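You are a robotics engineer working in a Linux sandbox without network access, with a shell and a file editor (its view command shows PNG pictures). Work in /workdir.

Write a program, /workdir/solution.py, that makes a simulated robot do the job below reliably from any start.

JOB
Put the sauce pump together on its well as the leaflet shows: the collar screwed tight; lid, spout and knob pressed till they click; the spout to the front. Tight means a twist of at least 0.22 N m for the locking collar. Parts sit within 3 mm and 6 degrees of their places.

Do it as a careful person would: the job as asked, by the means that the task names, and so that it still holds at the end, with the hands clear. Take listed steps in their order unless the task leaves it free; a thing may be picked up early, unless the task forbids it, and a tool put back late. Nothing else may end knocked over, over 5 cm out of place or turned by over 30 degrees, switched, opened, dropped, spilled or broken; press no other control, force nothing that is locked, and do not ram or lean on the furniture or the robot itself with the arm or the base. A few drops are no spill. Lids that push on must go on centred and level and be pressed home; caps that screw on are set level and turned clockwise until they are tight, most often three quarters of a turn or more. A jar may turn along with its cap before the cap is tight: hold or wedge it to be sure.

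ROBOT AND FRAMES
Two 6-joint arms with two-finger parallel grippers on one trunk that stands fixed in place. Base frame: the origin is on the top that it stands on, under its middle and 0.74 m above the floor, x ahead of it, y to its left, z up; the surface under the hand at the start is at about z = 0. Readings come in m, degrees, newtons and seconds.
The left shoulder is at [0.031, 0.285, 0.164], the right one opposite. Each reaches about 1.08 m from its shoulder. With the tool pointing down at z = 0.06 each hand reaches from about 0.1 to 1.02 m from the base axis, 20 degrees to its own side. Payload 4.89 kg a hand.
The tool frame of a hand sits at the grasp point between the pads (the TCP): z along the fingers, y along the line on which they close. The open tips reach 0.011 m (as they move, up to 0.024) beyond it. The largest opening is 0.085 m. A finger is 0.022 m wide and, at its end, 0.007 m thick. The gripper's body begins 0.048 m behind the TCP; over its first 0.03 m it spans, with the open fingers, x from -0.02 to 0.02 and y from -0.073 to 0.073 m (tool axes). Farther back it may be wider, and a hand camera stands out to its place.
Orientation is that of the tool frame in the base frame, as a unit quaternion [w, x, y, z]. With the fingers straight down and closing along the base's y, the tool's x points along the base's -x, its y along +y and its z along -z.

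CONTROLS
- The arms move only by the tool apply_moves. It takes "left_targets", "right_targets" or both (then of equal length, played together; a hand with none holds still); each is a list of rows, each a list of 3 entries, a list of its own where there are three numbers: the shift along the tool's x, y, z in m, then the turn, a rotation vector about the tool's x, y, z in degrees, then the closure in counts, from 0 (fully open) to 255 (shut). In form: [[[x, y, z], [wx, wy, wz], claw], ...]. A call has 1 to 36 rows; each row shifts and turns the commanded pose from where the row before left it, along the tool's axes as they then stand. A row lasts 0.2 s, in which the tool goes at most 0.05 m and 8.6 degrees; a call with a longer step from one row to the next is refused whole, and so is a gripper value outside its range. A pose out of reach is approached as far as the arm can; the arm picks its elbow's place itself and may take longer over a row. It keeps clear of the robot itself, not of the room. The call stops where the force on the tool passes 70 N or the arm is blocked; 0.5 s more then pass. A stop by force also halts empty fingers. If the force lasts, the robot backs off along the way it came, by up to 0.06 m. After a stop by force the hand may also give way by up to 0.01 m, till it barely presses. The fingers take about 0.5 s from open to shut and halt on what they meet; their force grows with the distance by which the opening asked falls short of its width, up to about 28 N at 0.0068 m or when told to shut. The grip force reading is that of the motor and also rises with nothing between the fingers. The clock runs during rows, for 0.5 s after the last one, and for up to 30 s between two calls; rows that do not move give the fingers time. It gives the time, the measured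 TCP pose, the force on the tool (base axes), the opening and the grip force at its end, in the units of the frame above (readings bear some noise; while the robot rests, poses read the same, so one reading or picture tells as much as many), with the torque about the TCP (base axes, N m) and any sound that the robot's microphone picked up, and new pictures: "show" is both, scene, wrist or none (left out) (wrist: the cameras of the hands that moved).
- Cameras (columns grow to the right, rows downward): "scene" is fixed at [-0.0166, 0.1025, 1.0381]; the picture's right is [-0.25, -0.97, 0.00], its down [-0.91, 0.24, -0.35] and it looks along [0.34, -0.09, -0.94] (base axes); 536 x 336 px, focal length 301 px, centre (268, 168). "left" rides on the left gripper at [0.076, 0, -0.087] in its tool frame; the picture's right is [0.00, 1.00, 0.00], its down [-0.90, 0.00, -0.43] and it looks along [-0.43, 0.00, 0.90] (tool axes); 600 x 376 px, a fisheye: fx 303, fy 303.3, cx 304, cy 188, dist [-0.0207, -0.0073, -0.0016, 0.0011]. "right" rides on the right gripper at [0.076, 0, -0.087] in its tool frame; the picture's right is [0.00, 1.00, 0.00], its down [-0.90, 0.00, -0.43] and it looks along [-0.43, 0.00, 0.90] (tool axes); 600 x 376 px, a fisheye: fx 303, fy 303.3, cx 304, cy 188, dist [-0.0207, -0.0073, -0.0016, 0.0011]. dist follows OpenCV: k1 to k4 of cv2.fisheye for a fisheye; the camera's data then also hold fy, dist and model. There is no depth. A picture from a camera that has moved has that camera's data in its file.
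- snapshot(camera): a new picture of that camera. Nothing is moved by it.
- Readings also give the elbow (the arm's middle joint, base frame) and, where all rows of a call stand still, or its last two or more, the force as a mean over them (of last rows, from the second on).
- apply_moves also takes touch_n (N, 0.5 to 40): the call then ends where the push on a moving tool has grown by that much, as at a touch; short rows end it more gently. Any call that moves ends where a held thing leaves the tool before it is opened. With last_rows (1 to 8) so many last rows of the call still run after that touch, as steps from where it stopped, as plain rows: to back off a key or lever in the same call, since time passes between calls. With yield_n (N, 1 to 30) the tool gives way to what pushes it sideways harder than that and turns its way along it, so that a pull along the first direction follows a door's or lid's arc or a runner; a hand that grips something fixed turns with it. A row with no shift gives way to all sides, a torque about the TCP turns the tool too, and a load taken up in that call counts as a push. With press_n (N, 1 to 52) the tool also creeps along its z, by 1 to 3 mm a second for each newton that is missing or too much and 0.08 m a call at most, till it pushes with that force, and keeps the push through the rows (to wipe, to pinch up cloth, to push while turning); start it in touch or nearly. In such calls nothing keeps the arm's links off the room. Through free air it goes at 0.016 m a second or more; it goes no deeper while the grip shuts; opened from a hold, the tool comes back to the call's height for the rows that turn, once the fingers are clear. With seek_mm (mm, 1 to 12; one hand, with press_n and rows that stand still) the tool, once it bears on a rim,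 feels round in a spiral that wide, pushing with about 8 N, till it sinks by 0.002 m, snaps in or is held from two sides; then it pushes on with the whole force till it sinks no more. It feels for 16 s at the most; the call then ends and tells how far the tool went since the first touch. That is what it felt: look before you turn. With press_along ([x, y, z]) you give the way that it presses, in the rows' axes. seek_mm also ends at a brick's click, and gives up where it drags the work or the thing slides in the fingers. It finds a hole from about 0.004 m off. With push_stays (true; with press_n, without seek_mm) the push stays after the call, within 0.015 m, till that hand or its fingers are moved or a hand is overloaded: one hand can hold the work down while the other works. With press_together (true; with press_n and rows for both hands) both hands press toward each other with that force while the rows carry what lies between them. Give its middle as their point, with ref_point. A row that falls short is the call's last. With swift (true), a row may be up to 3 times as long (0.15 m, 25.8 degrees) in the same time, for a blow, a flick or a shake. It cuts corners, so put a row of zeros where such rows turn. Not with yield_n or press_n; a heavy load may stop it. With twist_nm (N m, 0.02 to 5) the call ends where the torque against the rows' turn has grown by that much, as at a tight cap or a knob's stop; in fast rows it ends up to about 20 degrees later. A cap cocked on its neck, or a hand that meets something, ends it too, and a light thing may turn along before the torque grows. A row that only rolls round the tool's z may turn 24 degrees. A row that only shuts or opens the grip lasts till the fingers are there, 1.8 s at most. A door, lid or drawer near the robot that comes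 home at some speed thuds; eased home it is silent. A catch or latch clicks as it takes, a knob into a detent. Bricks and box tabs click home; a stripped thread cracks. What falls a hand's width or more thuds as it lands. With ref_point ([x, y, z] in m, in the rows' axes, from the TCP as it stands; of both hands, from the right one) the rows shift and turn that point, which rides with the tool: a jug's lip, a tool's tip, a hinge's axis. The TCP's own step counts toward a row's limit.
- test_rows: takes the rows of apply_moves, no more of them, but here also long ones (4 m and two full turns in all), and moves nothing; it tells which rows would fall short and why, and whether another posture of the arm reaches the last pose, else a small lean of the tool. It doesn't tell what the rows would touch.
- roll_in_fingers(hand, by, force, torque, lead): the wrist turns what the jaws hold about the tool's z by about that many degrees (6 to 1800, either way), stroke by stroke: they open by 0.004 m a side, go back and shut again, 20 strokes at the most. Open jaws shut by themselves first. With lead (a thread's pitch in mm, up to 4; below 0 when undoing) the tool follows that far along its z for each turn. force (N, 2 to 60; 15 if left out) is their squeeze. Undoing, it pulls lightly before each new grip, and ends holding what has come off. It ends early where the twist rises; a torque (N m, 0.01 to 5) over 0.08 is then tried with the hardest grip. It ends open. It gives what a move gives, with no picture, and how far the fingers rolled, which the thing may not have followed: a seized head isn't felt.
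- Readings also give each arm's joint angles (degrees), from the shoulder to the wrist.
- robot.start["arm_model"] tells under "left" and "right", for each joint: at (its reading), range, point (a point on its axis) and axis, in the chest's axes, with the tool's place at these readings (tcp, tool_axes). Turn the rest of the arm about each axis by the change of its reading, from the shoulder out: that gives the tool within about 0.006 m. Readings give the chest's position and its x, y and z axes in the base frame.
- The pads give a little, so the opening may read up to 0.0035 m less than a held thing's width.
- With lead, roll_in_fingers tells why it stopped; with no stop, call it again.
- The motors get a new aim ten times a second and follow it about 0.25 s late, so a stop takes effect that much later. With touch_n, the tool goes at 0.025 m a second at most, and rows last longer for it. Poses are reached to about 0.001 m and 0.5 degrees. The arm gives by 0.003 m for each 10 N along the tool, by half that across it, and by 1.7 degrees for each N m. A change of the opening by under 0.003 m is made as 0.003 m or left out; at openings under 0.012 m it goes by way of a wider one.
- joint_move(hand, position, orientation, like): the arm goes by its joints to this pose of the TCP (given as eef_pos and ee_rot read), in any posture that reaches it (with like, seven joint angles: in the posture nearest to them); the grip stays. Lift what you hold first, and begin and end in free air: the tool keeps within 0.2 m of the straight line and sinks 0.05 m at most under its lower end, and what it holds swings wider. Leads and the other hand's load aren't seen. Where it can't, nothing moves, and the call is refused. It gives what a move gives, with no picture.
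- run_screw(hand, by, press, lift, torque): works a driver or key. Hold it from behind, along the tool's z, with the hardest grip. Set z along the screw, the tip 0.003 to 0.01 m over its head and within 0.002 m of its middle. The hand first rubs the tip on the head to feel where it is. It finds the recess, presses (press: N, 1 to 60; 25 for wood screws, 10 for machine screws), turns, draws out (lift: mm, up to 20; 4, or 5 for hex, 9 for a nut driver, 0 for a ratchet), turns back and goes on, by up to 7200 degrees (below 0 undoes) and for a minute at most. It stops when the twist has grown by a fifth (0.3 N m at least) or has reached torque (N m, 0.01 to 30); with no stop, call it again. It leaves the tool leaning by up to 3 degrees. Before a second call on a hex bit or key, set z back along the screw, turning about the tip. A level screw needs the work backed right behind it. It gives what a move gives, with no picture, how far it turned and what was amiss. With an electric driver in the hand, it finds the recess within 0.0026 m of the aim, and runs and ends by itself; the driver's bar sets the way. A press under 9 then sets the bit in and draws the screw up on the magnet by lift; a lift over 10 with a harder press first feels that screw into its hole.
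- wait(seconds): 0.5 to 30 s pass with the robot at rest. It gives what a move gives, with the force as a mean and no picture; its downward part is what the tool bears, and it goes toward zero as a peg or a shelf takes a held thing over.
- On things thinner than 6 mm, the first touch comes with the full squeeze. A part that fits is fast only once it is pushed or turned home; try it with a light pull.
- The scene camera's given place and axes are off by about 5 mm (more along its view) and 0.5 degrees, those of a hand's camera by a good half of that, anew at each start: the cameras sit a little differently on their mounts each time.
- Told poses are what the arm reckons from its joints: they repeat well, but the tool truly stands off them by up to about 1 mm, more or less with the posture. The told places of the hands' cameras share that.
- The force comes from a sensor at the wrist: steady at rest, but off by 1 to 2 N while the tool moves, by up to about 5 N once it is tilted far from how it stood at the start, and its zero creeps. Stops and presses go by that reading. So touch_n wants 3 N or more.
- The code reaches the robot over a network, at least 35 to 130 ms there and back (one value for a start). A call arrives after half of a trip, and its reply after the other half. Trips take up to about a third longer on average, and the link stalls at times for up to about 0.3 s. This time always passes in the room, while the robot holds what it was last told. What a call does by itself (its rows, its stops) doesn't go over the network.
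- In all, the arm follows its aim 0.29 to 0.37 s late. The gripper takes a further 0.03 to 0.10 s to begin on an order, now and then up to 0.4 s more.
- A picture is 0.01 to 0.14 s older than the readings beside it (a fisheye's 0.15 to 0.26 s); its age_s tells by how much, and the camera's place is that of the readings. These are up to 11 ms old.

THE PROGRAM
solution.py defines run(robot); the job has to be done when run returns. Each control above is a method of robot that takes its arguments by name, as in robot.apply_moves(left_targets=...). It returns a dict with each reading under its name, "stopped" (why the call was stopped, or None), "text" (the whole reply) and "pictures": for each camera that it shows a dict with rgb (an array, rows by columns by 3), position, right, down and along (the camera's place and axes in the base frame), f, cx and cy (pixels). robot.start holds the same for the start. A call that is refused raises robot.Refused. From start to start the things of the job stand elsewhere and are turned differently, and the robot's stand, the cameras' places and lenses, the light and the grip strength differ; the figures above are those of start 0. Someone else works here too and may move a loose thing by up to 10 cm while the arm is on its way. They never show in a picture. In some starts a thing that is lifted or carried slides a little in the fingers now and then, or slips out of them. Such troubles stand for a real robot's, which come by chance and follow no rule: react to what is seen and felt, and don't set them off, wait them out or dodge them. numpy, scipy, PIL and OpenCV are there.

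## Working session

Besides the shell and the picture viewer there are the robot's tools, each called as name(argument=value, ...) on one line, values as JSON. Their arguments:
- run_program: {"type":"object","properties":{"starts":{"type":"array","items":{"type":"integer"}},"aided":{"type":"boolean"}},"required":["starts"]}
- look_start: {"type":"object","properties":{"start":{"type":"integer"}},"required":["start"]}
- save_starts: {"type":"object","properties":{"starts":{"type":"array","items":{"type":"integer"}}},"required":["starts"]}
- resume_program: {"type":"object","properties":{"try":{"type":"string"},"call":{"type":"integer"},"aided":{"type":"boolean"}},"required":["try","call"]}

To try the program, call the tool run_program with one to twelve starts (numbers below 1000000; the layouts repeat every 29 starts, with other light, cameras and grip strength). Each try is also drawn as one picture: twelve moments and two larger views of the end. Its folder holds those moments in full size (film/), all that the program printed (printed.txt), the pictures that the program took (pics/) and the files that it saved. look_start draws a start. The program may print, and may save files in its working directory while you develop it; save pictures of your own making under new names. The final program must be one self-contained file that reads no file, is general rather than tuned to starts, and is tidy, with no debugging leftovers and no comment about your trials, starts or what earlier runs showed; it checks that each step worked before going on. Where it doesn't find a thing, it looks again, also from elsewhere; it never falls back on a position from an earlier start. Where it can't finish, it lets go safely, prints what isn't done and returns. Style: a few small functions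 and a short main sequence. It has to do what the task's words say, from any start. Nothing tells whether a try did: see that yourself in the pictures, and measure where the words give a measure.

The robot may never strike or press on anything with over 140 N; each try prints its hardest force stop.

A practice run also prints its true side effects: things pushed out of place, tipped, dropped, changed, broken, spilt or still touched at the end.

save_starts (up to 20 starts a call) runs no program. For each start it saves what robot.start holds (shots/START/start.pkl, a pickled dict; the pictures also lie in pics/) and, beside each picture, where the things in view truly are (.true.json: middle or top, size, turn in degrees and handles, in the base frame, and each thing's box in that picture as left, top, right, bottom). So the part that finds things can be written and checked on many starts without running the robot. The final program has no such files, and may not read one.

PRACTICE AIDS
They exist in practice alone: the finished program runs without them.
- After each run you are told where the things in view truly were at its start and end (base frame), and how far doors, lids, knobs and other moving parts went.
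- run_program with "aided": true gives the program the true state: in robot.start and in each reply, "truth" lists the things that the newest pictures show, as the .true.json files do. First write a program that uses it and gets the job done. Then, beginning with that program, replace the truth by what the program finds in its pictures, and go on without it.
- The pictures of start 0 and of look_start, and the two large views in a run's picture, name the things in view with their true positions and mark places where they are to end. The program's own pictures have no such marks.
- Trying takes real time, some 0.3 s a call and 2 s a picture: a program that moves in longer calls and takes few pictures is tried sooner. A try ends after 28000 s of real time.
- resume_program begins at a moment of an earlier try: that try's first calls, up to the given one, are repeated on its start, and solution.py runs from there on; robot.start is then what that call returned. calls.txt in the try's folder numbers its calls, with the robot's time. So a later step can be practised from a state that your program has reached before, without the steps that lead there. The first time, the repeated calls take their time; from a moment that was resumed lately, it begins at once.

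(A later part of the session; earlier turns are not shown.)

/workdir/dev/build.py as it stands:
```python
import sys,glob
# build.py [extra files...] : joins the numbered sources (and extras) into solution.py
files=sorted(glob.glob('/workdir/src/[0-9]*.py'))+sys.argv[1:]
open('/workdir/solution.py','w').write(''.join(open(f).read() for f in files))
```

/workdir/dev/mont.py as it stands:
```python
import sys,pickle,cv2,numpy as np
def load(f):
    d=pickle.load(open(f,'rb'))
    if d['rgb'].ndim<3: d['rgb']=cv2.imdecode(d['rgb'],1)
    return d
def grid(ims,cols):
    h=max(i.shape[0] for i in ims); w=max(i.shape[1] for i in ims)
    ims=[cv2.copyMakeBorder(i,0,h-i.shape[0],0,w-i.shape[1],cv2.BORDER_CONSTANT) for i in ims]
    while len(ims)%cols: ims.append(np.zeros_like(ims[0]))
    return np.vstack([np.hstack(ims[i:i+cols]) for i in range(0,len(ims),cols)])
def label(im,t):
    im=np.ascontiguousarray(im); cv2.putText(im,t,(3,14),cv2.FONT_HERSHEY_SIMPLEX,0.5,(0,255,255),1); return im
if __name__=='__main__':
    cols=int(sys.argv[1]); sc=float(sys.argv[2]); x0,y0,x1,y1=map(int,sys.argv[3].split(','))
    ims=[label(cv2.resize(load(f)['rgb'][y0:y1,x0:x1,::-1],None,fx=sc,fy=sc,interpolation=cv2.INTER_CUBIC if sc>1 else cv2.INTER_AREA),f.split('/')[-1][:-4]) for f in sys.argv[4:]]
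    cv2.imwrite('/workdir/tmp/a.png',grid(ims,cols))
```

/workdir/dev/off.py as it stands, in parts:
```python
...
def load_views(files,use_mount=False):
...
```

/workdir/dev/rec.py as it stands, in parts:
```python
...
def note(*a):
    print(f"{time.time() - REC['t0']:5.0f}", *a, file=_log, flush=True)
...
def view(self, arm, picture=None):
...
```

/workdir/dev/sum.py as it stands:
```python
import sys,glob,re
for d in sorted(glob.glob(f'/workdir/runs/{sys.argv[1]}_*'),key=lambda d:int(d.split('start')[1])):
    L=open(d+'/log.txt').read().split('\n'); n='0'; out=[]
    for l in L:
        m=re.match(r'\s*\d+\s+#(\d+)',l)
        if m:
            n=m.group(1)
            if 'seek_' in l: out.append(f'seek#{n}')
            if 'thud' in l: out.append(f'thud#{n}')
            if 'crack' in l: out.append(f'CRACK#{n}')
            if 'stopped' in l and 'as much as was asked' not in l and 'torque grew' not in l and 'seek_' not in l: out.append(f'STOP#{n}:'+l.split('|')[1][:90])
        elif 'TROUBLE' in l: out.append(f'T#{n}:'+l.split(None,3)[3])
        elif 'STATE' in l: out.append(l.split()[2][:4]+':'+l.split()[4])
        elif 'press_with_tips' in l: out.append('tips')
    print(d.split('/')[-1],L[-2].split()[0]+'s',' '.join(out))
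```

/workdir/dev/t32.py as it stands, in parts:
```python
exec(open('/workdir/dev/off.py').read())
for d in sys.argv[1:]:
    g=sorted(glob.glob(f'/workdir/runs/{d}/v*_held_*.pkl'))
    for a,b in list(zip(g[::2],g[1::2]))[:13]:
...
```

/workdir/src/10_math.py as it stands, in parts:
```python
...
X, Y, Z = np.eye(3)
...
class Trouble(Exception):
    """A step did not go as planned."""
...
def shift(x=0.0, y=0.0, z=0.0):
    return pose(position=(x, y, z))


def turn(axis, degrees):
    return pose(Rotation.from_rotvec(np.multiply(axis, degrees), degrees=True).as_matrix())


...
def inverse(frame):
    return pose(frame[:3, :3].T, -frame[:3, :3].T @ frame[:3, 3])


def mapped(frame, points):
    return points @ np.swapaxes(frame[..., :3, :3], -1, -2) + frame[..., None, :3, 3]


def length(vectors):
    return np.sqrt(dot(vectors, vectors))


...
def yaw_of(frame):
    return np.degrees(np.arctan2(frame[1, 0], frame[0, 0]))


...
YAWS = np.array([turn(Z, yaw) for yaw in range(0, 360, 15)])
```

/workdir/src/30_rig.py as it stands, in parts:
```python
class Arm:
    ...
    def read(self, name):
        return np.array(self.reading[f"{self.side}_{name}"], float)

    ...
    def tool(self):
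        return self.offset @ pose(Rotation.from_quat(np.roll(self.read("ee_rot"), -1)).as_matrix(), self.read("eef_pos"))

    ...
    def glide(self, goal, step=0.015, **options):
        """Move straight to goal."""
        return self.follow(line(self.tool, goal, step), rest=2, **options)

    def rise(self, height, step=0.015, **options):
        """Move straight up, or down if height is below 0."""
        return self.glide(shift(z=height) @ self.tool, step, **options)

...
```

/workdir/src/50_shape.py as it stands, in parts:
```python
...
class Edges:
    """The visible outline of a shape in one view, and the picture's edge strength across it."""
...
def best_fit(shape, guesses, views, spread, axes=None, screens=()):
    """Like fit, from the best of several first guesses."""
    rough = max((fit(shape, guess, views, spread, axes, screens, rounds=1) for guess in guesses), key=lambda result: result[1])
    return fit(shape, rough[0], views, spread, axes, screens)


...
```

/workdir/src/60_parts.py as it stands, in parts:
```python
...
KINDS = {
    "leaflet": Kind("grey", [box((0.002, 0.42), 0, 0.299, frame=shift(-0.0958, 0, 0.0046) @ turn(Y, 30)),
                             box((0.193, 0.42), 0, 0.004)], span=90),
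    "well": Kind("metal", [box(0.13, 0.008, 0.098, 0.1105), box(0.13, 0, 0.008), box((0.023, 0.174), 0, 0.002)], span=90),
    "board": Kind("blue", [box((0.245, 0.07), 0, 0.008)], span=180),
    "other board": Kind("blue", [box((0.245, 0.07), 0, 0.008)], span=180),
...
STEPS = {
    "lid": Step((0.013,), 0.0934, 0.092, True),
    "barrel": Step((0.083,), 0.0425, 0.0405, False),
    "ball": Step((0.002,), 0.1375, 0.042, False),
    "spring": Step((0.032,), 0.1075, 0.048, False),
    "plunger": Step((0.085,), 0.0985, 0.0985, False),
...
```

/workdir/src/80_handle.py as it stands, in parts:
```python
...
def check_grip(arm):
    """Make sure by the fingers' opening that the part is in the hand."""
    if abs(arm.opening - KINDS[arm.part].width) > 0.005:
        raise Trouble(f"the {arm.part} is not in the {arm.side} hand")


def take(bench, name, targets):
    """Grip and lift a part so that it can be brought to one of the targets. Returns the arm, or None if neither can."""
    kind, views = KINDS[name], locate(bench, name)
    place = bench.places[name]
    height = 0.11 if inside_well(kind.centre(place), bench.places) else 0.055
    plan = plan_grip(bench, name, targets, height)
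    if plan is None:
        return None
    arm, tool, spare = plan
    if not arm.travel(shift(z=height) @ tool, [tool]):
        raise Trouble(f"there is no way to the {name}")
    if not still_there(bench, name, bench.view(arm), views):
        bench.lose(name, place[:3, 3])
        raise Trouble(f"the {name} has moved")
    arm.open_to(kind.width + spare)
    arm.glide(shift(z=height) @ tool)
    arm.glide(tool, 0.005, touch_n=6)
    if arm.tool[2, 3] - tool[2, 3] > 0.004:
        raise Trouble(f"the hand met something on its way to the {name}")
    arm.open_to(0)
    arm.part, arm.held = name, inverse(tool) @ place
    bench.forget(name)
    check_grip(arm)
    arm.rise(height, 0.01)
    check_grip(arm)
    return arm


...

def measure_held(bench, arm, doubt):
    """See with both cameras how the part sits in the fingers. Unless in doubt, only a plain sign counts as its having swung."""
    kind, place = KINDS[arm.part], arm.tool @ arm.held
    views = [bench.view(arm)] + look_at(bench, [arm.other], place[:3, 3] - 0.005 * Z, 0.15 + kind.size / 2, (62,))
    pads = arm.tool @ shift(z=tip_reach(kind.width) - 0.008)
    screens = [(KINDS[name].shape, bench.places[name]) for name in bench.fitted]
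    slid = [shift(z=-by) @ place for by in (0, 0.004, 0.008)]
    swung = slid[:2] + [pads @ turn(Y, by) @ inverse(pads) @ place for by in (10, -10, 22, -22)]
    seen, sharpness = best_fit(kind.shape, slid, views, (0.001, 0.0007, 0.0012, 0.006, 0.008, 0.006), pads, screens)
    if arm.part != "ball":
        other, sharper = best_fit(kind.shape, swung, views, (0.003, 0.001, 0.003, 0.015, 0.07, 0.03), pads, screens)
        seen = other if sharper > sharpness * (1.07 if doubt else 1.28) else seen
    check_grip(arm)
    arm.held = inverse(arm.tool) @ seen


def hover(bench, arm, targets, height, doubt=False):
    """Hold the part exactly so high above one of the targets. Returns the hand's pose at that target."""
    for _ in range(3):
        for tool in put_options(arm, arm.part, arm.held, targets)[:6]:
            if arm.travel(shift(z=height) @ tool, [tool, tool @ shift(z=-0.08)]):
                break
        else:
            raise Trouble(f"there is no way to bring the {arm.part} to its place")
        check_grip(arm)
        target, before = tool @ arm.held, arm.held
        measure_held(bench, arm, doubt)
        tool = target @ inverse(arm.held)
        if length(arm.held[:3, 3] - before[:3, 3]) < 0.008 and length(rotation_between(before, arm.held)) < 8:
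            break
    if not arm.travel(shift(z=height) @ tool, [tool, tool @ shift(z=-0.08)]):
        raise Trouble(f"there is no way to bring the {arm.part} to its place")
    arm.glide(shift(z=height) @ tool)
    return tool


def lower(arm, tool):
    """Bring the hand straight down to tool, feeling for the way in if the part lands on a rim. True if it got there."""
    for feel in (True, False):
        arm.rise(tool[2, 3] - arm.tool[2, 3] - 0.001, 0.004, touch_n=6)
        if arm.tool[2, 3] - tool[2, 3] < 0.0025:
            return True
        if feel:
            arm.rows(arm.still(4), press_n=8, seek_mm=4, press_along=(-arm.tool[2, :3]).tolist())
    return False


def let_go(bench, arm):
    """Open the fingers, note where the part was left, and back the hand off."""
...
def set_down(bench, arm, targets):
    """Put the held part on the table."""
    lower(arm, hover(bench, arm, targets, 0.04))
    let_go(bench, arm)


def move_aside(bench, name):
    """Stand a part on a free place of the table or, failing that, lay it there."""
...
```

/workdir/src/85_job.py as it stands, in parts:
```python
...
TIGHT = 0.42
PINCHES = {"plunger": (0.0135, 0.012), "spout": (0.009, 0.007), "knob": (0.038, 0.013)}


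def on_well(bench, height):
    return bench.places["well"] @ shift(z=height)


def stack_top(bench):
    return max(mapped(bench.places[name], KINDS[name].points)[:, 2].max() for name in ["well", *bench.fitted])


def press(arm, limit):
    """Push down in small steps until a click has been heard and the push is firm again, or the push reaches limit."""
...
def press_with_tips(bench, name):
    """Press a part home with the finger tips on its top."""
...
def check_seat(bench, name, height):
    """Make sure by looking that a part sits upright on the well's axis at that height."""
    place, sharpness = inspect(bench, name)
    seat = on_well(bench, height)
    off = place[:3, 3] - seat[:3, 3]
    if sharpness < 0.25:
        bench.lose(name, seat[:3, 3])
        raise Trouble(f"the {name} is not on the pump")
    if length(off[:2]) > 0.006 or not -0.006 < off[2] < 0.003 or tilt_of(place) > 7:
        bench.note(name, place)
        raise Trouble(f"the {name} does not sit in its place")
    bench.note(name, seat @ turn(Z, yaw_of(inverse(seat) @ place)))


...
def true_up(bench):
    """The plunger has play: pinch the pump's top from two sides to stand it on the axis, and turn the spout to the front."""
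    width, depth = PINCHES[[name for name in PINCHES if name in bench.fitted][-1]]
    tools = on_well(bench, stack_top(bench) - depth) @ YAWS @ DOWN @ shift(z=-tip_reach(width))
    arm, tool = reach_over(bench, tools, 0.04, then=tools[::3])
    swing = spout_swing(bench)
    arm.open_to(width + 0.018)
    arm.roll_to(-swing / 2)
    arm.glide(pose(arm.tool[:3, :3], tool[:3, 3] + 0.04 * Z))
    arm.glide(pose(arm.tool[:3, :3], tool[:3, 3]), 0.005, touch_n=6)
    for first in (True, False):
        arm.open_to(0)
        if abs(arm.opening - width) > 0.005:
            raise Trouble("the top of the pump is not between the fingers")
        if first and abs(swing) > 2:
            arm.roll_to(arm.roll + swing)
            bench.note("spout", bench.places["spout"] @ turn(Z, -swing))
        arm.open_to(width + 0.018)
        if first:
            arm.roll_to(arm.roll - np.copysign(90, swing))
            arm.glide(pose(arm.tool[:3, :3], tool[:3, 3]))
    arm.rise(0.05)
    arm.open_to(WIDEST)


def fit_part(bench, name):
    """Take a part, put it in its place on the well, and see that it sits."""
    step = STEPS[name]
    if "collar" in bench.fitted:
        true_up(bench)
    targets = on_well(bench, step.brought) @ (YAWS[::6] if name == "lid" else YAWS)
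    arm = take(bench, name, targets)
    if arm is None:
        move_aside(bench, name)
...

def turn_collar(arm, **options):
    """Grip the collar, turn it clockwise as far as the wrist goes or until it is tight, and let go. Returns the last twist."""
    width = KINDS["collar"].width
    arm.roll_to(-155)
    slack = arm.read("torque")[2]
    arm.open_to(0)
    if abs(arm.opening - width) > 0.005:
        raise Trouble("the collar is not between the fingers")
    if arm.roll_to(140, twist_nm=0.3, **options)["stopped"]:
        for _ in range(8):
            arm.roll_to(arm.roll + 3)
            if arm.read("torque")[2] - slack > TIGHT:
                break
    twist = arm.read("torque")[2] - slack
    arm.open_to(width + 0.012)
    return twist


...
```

```bash
cd /workdir && cat > dev/tr.py <<'EOF'
import pickle,glob,sys
for f in sorted(glob.glob(f'/workdir/runs/{sys.argv[1]}/v*.pkl')):
    d=pickle.load(open(f,'rb'))
    if len(sys.argv)>3 and not int(sys.argv[3])<=d['calls']<=int(sys.argv[4]): continue
    r=[(o['name'].split()[-1][:4],[round(1000*c) for c in o['centre']],o['tilt'],round(o['yaw']),[round(1000*c) for c in o['foot_top_z']]) for o in d['truth'] or [] if o['name'].split()[-1] in sys.argv[2].split(',')]
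    if r: print(f.split('/')[-1][:-4], d['calls'], str(r).replace("'",""))
EOF
python3 dev/tr.py 031_start0 head,knob,plunger; grep -v "  view" runs/031_start0/log.txt | cut -c1-200 | sed -n '158,185p'
```

```text
v001_see_spout 267 [(plun, [308, 0, 151], 0, 16, [98, 203]), (head, [329, -295, 10], 90, 76, [-10, 29]), (knob, [371, -424, 13], 0, 164, [0, 26])]
v002_see_spout 269 [(plun, [308, 0, 151], 0, 16, [98, 203]), (head, [329, -295, 10], 90, 76, [-10, 29]), (knob, [371, -424, 13], 0, 164, [0, 26])]
v003_spout 271 [(plun, [308, 0, 151], 0, 16, [98, 203]), (head, [329, -295, 10], 90, 76, [-10, 29]), (knob, [371, -424, 13], 0, 164, [0, 26])]
v004_held_spout 278 [(plun, [308, 0, 151], 0, 16, [98, 203]), (head, [268, -12, 240], 0, -75, [219, 262]), (knob, [371, -424, 13], 0, 164, [0, 26])]
v005_held_spout 280 [(plun, [308, 0, 151], 0, 16, [98, 203]), (head, [268, -12, 240], 0, -75, [219, 262]), (knob, [371, -424, 13], 0, 164, [0, 26])]
v006_on_spout 296 [(plun, [308, 0, 151], 0, 16, [98, 203]), (head, [267, -11, 209], 1, -75, [186, 232]), (knob, [371, -424, 13], 0, 164, [0, 26])]
v007_on_spout 298 [(plun, [308, 0, 151], 0, 16, [98, 203]), (head, [267, -11, 209], 1, -75, [186, 232]), (knob, [371, -424, 13], 0, 164, [0, 26])]
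v008_see_knob 316 [(plun, [307, 1, 151], 2, -1, [98, 204]), (head, [263, 3, 208], 3, -92, [183, 232]), (knob, [371, -424, 13], 0, 164, [0, 26])]
v009_see_knob 318 [(plun, [307, 1, 151], 2, -1, [98, 204]), (head, [263, 3, 208], 3, -92, [183, 232]), (knob, [371, -424, 13], 0, 164, [0, 26])]
v010_knob 320 [(plun, [307, 1, 151], 2, -1, [98, 204]), (head, [263, 3, 208], 3, -92, [183, 232]), (knob, [371, -424, 13], 0, 164, [0, 26])]
v011_held_knob 327 [(plun, [307, 1, 151], 2, -1, [98, 204]), (head, [263, 3, 208], 3, -92, [183, 232]), (knob, [310, 0, 258], 1, -121, [245, 271])]
v012_held_knob 329 [(plun, [307, 1, 151], 2, -1, [98, 204]), (head, [263, 3, 208], 3, -92, [183, 232]), (knob, [310, 0, 258], 1, -121, [245, 271])]
v013_held_knob 337 [(plun, [307, 0, 151], 2, 1, [98, 204]), (head, [262, 2, 208], 3, -90, [183, 232]), (knob, [309, 0, 259], 2, -120, [245, 273])]
v014_held_knob 339 [(plun, [307, 0, 151], 2, 1, [98, 204]), (head, [262, 2, 208], 3, -90, [183, 232]), (knob, [309, 0, 259], 2, -120, [245, 273])]
v015_held_knob 349 [(plun, [308, 0, 151], 1, 5, [98, 203]), (head, [264, -3, 208], 3, -86, [184, 232]), (knob, [400, 320, 55], 16, -104, [35, 74])]
v016_held_knob 351 [(plun, [308, 0, 151], 1, 5, [98, 203]), (head, [264, -3, 208], 3, -86, [184, 232]), (knob, [400, 320, 55], 16, -104, [35, 74])]
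v017_held_knob 354 [(plun, [308, 0, 151], 1, 5, [98, 203]), (head, [264, -3, 208], 3, -86, [184, 232]), (knob, [400, 320, 54], 2, -105, [40, 68])]
v018_held_knob 356 [(plun, [308, 0, 151], 1, 5, [98, 203]), (head, [264, -3, 208], 3, -86, [184, 232]), (knob, [401, 320, 54], 2, -105, [40, 68])]
v019_see_knob 379 [(plun, [308, 0, 151], 0, 5, [98, 203]), (knob, [401, 319, 13], 0, -105, [0, 26])]
v020_see_knob 381 [(plun, [308, 0, 151], 0, 5, [98, 203]), (head, [265, -3, 209], 2, -86, [186, 232]), (knob, [401, 319, 13], 0, -105, [0, 26])]
v021_knob 383 [(plun, [308, 0, 151], 0, 5, [98, 203]), (knob, [401, 319, 13], 0, -105, [0, 26])]
v022_held_knob 391 [(plun, [308, 0, 151], 0, 5, [98, 203]), (head, [265, -3, 209], 2, -86, [186, 232]), (knob, [307, 0, 259], 0, -150, [246, 272])]
v023_held_knob 393 [(plun, [308, 0, 151], 0, 5, [98, 203]), (head, [265, -3, 209], 2, -86, [186, 232]), (knob, [307, 0, 259], 0, -150, [246, 272])]
v024_on_knob 408 [(plun, [308, 0, 151], 0, 5, [98, 203]), (head, [266, -3, 209], 0, -86, [187, 231]), (knob, [308, 0, 235], 0, -150, [222, 248])]
v025_on_knob 410 [(plun, [308, 0, 151], 0, 5, [98, 203]), (head, [266, -3, 209], 0, -86, [187, 231]), (knob, [308, 0, 235], 0, -150, [222, 248])]
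v026_on_spout 426 [(plun, [308, 0, 151], 0, 5, [98, 203]), (head, [265, -3, 209], 0, -86, [187, 231]), (knob, [308, 0, 235], 0, -150, [222, 248])]
v027_on_spout 428 [(plun, [308, 0, 151], 0, 5, [98, 203]), (head, [265, -3, 209], 0, -86, [187, 231]), (knob, [308, 0, 235], 0, -150, [222, 248])]
v028_on_spout 446 [(plun, [308, 1, 151], 0, 1, [98, 203]), (head, [265, 1, 209], 0, -90, [188, 231]), (knob, [308, 1, 235], 0, -155, [222, 248])]
v029_on_spout 448 [(plun, [308, 1, 151], 0, 1, [98, 203]), (head, [265, 1, 209], 0, -90, [188, 231]), (knob, [308, 1, 235], 0, -155, [222, 248])]
  791   #389 r {'right': 20} c 0 tcp [ 106.2 -185.6  584.5] F [0.9 0.4 0. ] Tz 0.01 o 85.0 q6 -90.7 | 
  796   #390 l {'left_': 17} c 255 tcp [307.    0.2 276.3] F [-0.1 -0.1  0.7] Tz 0.02 o 37.7 q6 -77.0 | 
  796 > measure_held held_knob
  804   #392 r {'right': 19} c 0 tcp [258.  -48.7 333.6] F [-0.8  0.7 -0.3] Tz -0.12 o 85.0 q6 -2.1 | 
  806 best_fit 2 [306.9   0.2 245.4] t0.2 y-46 -> [306.2   0.  245.4] t0.3 y-46 0.63 ['TRUE [307.   0. 259.] t0 y-150.0 foot 0.246']
  806 best_fit 2 [306.9   0.2 245.4] t0.2 y-46 -> [306.2  -0.  245.4] t0.5 y-46 0.63 ['TRUE [307.   0. 259.] t0 y-150.0 foot 0.246']
  809   #394 r {'right': 10} c 0 tcp [  84.  -206.3  356.2] F [0.8 0.2 0. ] Tz 0.01 o 85.0 q6 -2.0 | 
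  811   #395 l {'left_': 3} c 255 tcp [308.9   0.9 276.3] F [-0.2 -0.6  0.6] Tz 0.01 o 37.7 q6 -77.1 | 
  812   #396 l {'left_': 3} c 255 tcp [308.9  -0.1 275.4] F [ 0.7 -0.9  0. ] Tz 0.0 o 37.7 q6 -76.9 | 
  816   #397 l {'left_': 8, 'touch': 6} c 255 tcp [308.9   0.1 253.8] F [ 0.  -0.8  0.9] Tz 0.02 o 37.7 q6 -76.9 | 
  816 lower True -0.6
  820   #398 l {'left_': 3} c 255 tcp [308.9  -0.1 253.3] F [-0.2 -0.8  4. ] Tz 0.03 o 37.7 q6 -76.9 | 
  824   #399 l {'left_': 3} c 255 tcp [309.2  -0.6 253.6] F [-0.3 -0.5  7.4] Tz 0.02 o 37.7 q6 -76.9 | 
  829   #400 l {'left_': 3} c 255 tcp [309.7  -0.2 253.6] F [-0.7 -0.6  9.8] Tz 0.02 o 37.7 q6 -77.0 | 
  832   #401 l {'left_': 3} c 255 tcp [309.1  -0.6 253.4] F [ 0.1 -0.5 14.3] Tz 0.01 o 37.7 q6 -76.9 | 
  837   #402 l {'left_': 3} c 255 tcp [309.6  -0.3 253. ] F [-0.7 -0.4 16.6] Tz 0.01 o 37.7 q6 -77.0 | 
  840   #403 l {'left_': 3} c 255 tcp [309.2  -0.6 252.2] F [-1.  -0.2 17.2] Tz 0.02 o 37.7 q6 -76.9 | heard: snap
  845   #404 l {'left_': 3} c 105 tcp [309.3  -0.5 252.4] F [ 0.3 -0.6  0.1] Tz 0.02 o 49.9 q6 -76.9 | 
  847   #405 l {'left_': 8} c 105 tcp [308.9   0.2 324.3] F [0.4 0.2 0.1] Tz 0.0 o 49.9 q6 -77.0 | 
  849   #406 l {'left_': 3} c 0 tcp [308.9   0.2 324.3] F [0.4 0.4 0.1] Tz 0.0 o 84.7 q6 -77.0 | 
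  849 > inspect on_knob
  852   #407 l {'left_': 10} c 0 tcp [326.2  16.5 325.1] F [-1.2  0.7 -2.4] Tz 0.14 o 85.0 q6 -117.9 | 
  859   #409 l {'left_': 24} c 0 tcp [290.8  18.5 324.3] F [-2.7 -0.3  1.6] Tz 0.19 o 85.0 q6 -2.1 | 
  861 best_fit 2 [308.5  -0.7 222. ] t0.2 y-46 -> [307.8  -0.7 220.6] t1.3 y-46 0.62 ['TRUE [308.   0. 235.] t0 y-150.0 foot 0.222']
  861 STATE knob call 410
  861 > aim_spout aim
  861 > true_up true
  864   #411 l {'left_': 10} c 0 tcp [308.3  -0.6 298.4] F [ 0.6 -0.1  0.3] Tz 0.01 o 84.7 q6 -1.9 | 
```

```bash
cd /workdir && cat > dev/t33.py <<'EOF'
exec(open('/workdir/dev/off.py').read())
for d in sys.argv[1:]:
    g=sorted(glob.glob(f'/workdir/runs/{d}/v*_held_*.pkl'))
    for a,b in list(zip(g[::2],g[1::2])):
        V=load_views([a,b],True); D=V[0].d; name,held=D['holds'][D['hand']]; kind=KINDS[name]
        place=V[0].tool@held; W=D['places']['well']
        if 'plunger' not in D['fitted'] or length(place[:2,3]-W[:2,3])>.02: continue
        peg='spout' if 'spout' in D['fitted'] else 'plunger'
        P=W@shift(z=STEPS[peg].seat)@turn(Z,yaw_of(D['places'][peg]))
        scr=[(KINDS[n].shape,D['places'][n]) for n in D['fitted'] if n!=peg]+[(kind.shape,place)]
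        top=np.array([[0,0,KINDS[peg].points[:,2].max()]])
        pivot=W@shift(z=.135); out=[]
        for shape in (KINDS[peg].shape[:2],):
          for guesses in ([P],[shift(x,y)@P for x,y in ((0,0),(.003,0),(-.003,0),(0,.003),(0,-.003))]):
            T,s=best_fit(shape,guesses,V,(.001,.001,.001,.025,.025,.001),pivot,scr)
            out+=[(mapped(T,top)[0]*1000).round(1),round(s,2)]
        o=[o for v in V for o in v.d['truth'] or [] if o['name'].split()[-1].replace('head','spout')==peg][0]
        c=np.array(o['centre'])*1000
        if peg=='spout':
            a=np.radians(o['yaw']-90); c[:2]-=43*np.array([np.cos(a),np.sin(a)]); c[:2]+=22*np.radians(o['tilt'])*np.array([np.cos(a),np.sin(a)])
        print(V[0].name[:14].ljust(14),*out,'true',c[:2].round(1),o['tilt'],[len(Edges(shape,T,v,scr).points) for v in V],flush=True)
EOF
(timeout 500 python3 dev/t33.py 030_start0 > tmp/k.txt &); timeout 500 python3 dev/t33.py 031_start0 027_start0 027_start4; sleep 25; cat tmp/k.txt
```

```text
v004_held_spou [308.2  -0.8 203.3] 0.41 [307.3   2.4 203. ] 0.43 true [308.   0.] 0 [32, 49]
v011_held_knob [306.1   1.9 230.8] 0.39 [306.2   2.3 230.4] 0.39 true [304.8   1.5] 3 [111, 76]
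v013_held_knob [305.2   2.8 230.5] 0.39 [305.3   2.8 230.4] 0.39 true [303.8   2. ] 3 [111, 73]
v022_held_knob [306.4  -0.8 230.8] 0.44 [306.6  -0.8 230.7] 0.43 true [307.1  -0.1] 2 [89, 104]
v053_held_coll [308.2  -1.6 203.4] 0.32 [308.1  -2.3 203.6] 0.33 true [308.   0.] 0 [18, 55]
v076_held_coll [308.3 -51.4 202.5] 0.49 [307.9 -49.5 203.3] 0.48 true [308. -50.] 0 [24, 51]
v006_held_ring [307.8   0.5 202.4] 0.37 [307.8   0.5 202.4] 0.37 true [308.   0.] 0 [49, 61]
v013_held_spou [308.    0.9 202. ] 0.43 [308.    0.9 202. ] 0.43 true [308.   0.] 0 [33, 48]
v020_held_knob [305.9   0.2 230.3] 0.37 [306.1   0.1 230.2] 0.38 true [305.   -0.8] 3 [108, 80]
v022_held_knob [306.1   0.6 230.2] 0.4 [306.1   0.6 230.2] 0.4 true [305.   -0.8] 4 [115, 77]
v024_held_knob [305.9  -1.  230.2] 0.42 [306.2  -1.1 230.3] 0.42 true [305.1  -1. ] 3 [119, 80]
v031_held_knob [304.3  -1.4 230.3] 0.5 [304.4  -1.4 230.3] 0.5 true [304.2  -1. ] 3 [86, 98]
v033_held_knob [304.3  -1.5 230.3] 0.49 [304.5  -1.4 230.4] 0.49 true [304.3  -1.8] 4 [84, 97]
v035_held_knob [303.7  -2.1 230.7] 0.5 [303.9  -2.  230.7] 0.5 true [303.3  -2.7] 5 [83, 98]
v042_held_knob [305.5  -1.5 230.4] 0.37 [305.8  -1.6 230.4] 0.37 true [304.3  -1.9] 4 [107, 102]
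v044_held_knob [305.4  -1.1 230.4] 0.38 [305.4  -1.1 230.4] 0.38 true [304.2  -2. ] 4 [116, 102]
v046_held_knob [309.9   1.5 230.3] 0.38 [309.9   1.5 230.3] 0.38 true [308.5   1. ] 1 [108, 104]
v048_held_knob [310.3   0.8 229.8] 0.38 [310.3   0.8 229.8] 0.38 true [308.5   1. ] 1 [132, 104]
```

```bash
cd /workdir && grep -A12 "> inspect" runs/027_*/log.txt | grep best_fit | cut -c1-170; python3 - <<'EOF'
def sub(f, a, b, n=1):
    s=open(f).read(); assert s.count(a)>=1, (f,a); open(f,'w').write(s.replace(a,b) if n==0 else s.replace(a,b,n))
def between(f,a,b,new):
    s=open(f).read(); i=s.index(a); j=s.index(b,i) if b else len(s); open(f,'w').write(s[:i]+new+s[j:])
sub('src/80_handle.py','''    arm.held = inverse(arm.tool) @ seen
''','''    arm.held = inverse(arm.tool) @ seen
    return views
''')
sub('src/80_handle.py','''Returns the hand's pose at that target."""''','''Returns the hand's pose at that target, and the last views."""''')
sub('src/80_handle.py','        measure_held(bench, arm, doubt)\n','        views = measure_held(bench, arm, doubt)\n')
sub('src/80_handle.py','''    arm.glide(shift(z=height) @ tool)
    return tool
''','''    arm.glide(shift(z=height) @ tool)
    return tool, views
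''')
sub('src/80_handle.py','for feel in (True, False):','for feel in (False, True, False):')
sub('src/80_handle.py','hover(bench, arm, targets, 0.04))','hover(bench, arm, targets, 0.04)[0])')
between('src/85_job.py','def fit_part','def turn_collar','''def stem_offset(bench, views):
    """The spout's weight tips the plunger a little: how far its stem stands off the well's axis."""
    place, stem = bench.places["spout"], 0.043 * Z[None]
    screens = [(KINDS[arm.part].shape, arm.tool @ arm.held) for arm in bench.arms if arm.part]
    guesses = [shift(x, y) @ place for x, y in ((0, 0), (0.003, 0), (-0.003, 0), (0, 0.003), (0, -0.003))]
    seen = best_fit(KINDS["spout"].shape[:2], guesses, views, (0.001, 0.001, 0.001, 0.025, 0.025, 0.001),
                    on_well(bench, 0.135), screens)[0]
    return (mapped(seen, stem) - mapped(place, stem))[0, :2]


def insert(bench, arm, targets):
    """Bring the held part down into its place."""
    height = stack_top(bench) + 0.014 - STEPS[arm.part].brought
    for doubt in (False, True):
        tool, views = hover(bench, arm, targets, height, doubt)
        off = stem_offset(bench, views) if arm.part == "knob" else np.zeros(2)
        if off.any():
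            arm.glide(shift(*off, height) @ tool)
        arm.clicked = False
        if lower(arm, tool):
            if off.any():
                arm.glide(shift(*-off) @ arm.tool)
            return check_grip(arm)
        arm.rise(tool[2, 3] + height - arm.tool[2, 3])
    raise Trouble(f"the {arm.part} does not go in")


def fit_part(bench, name):
    """Take a part, put it in its place on the well, and see that it sits."""
    step = STEPS[name]
    if name in ("collar", "ring", "spout"):
        true_up(bench)
    targets = on_well(bench, step.brought) @ (YAWS[::6] if name == "lid" else YAWS)
    arm = take(bench, name, targets)
    if arm is None:
        move_aside(bench, name)
        raise Trouble(f"the {name} had to be gripped anew")
    insert(bench, arm, targets)
    if step.clicks:
        press(arm, 24)
    let_go(bench, arm)
    seat = step.brought if name == "collar" else step.seat
    bench.note(name, shift(z=seat - bench.places[name][2, 3]) @ bench.places[name])
    if step.clicks and not arm.clicked:
        press_with_tips(bench, name)
    if name not in ("ball", "spring"):
        check_seat(bench, name, seat)
    bench.fitted.append(name)


''')
sub('src/85_job.py','''PINCHES = {"plunger": (0.0135, 0.012), "spout": (0.009, 0.007), "knob": (0.038, 0.013)}
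''','')
sub('src/85_job.py','''    width, depth = PINCHES[[name for name in PINCHES if name in bench.fitted][-1]]
    tools = on_well(bench, stack_top(bench) - depth)''','''    width = KINDS["knob" if "knob" in bench.fitted else "plunger"].width
    tools = on_well(bench, stack_top(bench) - 0.013)''')
EOF
python3 dev/build.py dev/rec.py
```

```text
runs/027_start0/log.txt-  280 best_fit 2 [308.3  -0.4  92. ] t0.3 y90 -> [307.6  -0.1  91.1] t0.3 y89 0.52 ['TRUE [308.   0. 109.] t0 y90.0 foot 0.092']
runs/027_start0/log.txt-  390 best_fit 2 [308.4   0.1  40.5] t0.1 y-15 -> [307.3   0.5  39.5] t0.5 y-15 0.32 ['TRUE [308.   0.  88.] t0 y15.0 foot 0.04']
runs/027_start0/log.txt-  623 best_fit 2 [307.5   0.6  98.5] t0.3 y-30 -> [306.6   0.   96.1] t1.0 y-30 0.46 ['TRUE [308.   0. 151.] t0 y-87.0 foot 0.098']
runs/027_start0/log.txt-  710 best_fit 2 [307.3  -0.1 125.3] t0.3 y15 -> [307.7  -0.4 123.1] t1.3 y14 0.55 ['TRUE [308.   0. 136.] t0 y-152.0 foot 0.124']
runs/027_start1/log.txt-  260 best_fit 2 [308.3 149.   92. ] t0.2 y-0 -> [308.1 149.1  91. ] t0.4 y-0 0.46 ['TRUE [308. 150. 109.] t0 y-90.0 foot 0.092']
runs/027_start1/log.txt-  358 best_fit 2 [307.8 148.7  40.5] t0.4 y-60 -> [308.3 149.9  39.7] t0.3 y-60 0.33 ['TRUE [308. 150.  88.] t0 y-69.0 foot 0.04']
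runs/027_start1/log.txt-  596 best_fit 2 [307.9 149.6  98.5] t0.2 y-91 -> [306.9 150.   95.9] t0.6 y-90 0.43 ['TRUE [308. 150. 151.] t0 y-178.0 foot 0.098']
runs/027_start4/log.txt-  425 best_fit 2 [307.9 -49.2  92. ] t0.1 y-0 -> [308.3 -50.1  90.6] t0.3 y0 0.51 ['TRUE [308. -50. 109.] t0 y-90.0 foot 0.092']
runs/027_start4/log.txt-  527 best_fit 2 [309.5 -50.2  40.5] t0.3 y-44 -> [307.4 -49.9  39.1] t0.6 y-45 0.35 ['TRUE [308. -50.  88.] t0 y-12.0 foot 0.04']
runs/027_start4/log.txt-  792 best_fit 2 [308.7 -49.8  98.5] t0.1 y-45 -> [309.1 -49.4  96.1] t0.7 y-45 0.47 ['TRUE [308. -50. 151.] t0 y-129.0 foot 0.098']
runs/027_start4/log.txt-  874 best_fit 2 [309.  -49.4 125. ] t0.1 y-15 -> [307.8 -50.2 122.7] t1.4 y-15 0.54 ['TRUE [308. -50. 137.] t0 y-78.0 foot 0.124']
```

```bash
cd /workdir && for d in runs/027_* runs/021_*; do echo $d $(stat -c %y $(ls $d/v*.pkl | head -1) | cut -c12-19) $(stat -c %y $(ls $d/v*.pkl | tail -1) | cut -c12-19) $(stat -c %y $d/film.png | cut -c12-19); done; nproc; ps aux --sort=-%cpu | head -5 | cut -c1-150
```

```text
runs/027_start0 12:12:59 12:24:49 00:00:00
runs/027_start1 12:12:59 12:34:31 00:00:00
runs/027_start4 12:12:59 12:27:33 00:00:00
runs/021_start1 10:33:08 10:34:57 00:00:00
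runs/021_start10 10:34:01 10:36:01 00:00:00
runs/021_start11 10:33:58 10:35:46 00:00:00
runs/021_start12 10:33:31 10:35:18 00:00:00
runs/021_start13 10:33:10 10:35:02 00:00:00
runs/021_start2 10:33:08 10:35:11 00:00:00
runs/021_start4 10:33:09 10:34:52 00:00:00
runs/021_start5 10:33:59 10:35:48 00:00:00
runs/021_start6 10:33:33 10:35:25 00:00:00
runs/021_start7 10:33:30 10:35:21 00:00:00
runs/021_start8 10:33:58 10:36:05 00:00:00
runs/021_start9 10:33:29 10:35:22 00:00:00
2
USER       PID %CPU %MEM    VSZ   RSS TTY      STAT START   TIME COMMAND
agent     5798  2.2  0.0   5992  3256 ?        S    14:19   0:00 bash /dev/fd/3
root      2419  0.2  0.0      0     0 ?        I    09:49   0:47 [kdamond.0]
root         1  0.2  0.3  65400 13424 ?        S<Ll 08:33   0:55 /process_api --firecracker-init --addr 0.0.0.0:2024 --max-ws-buffer-size 32768 --bloc
```

```bash
cd /workdir && sed -i 's/if sharpness < 0.25:/if sharpness < 0.2:/' src/85_job.py && python3 dev/build.py dev/rec.py
```

```text
(no output)
```

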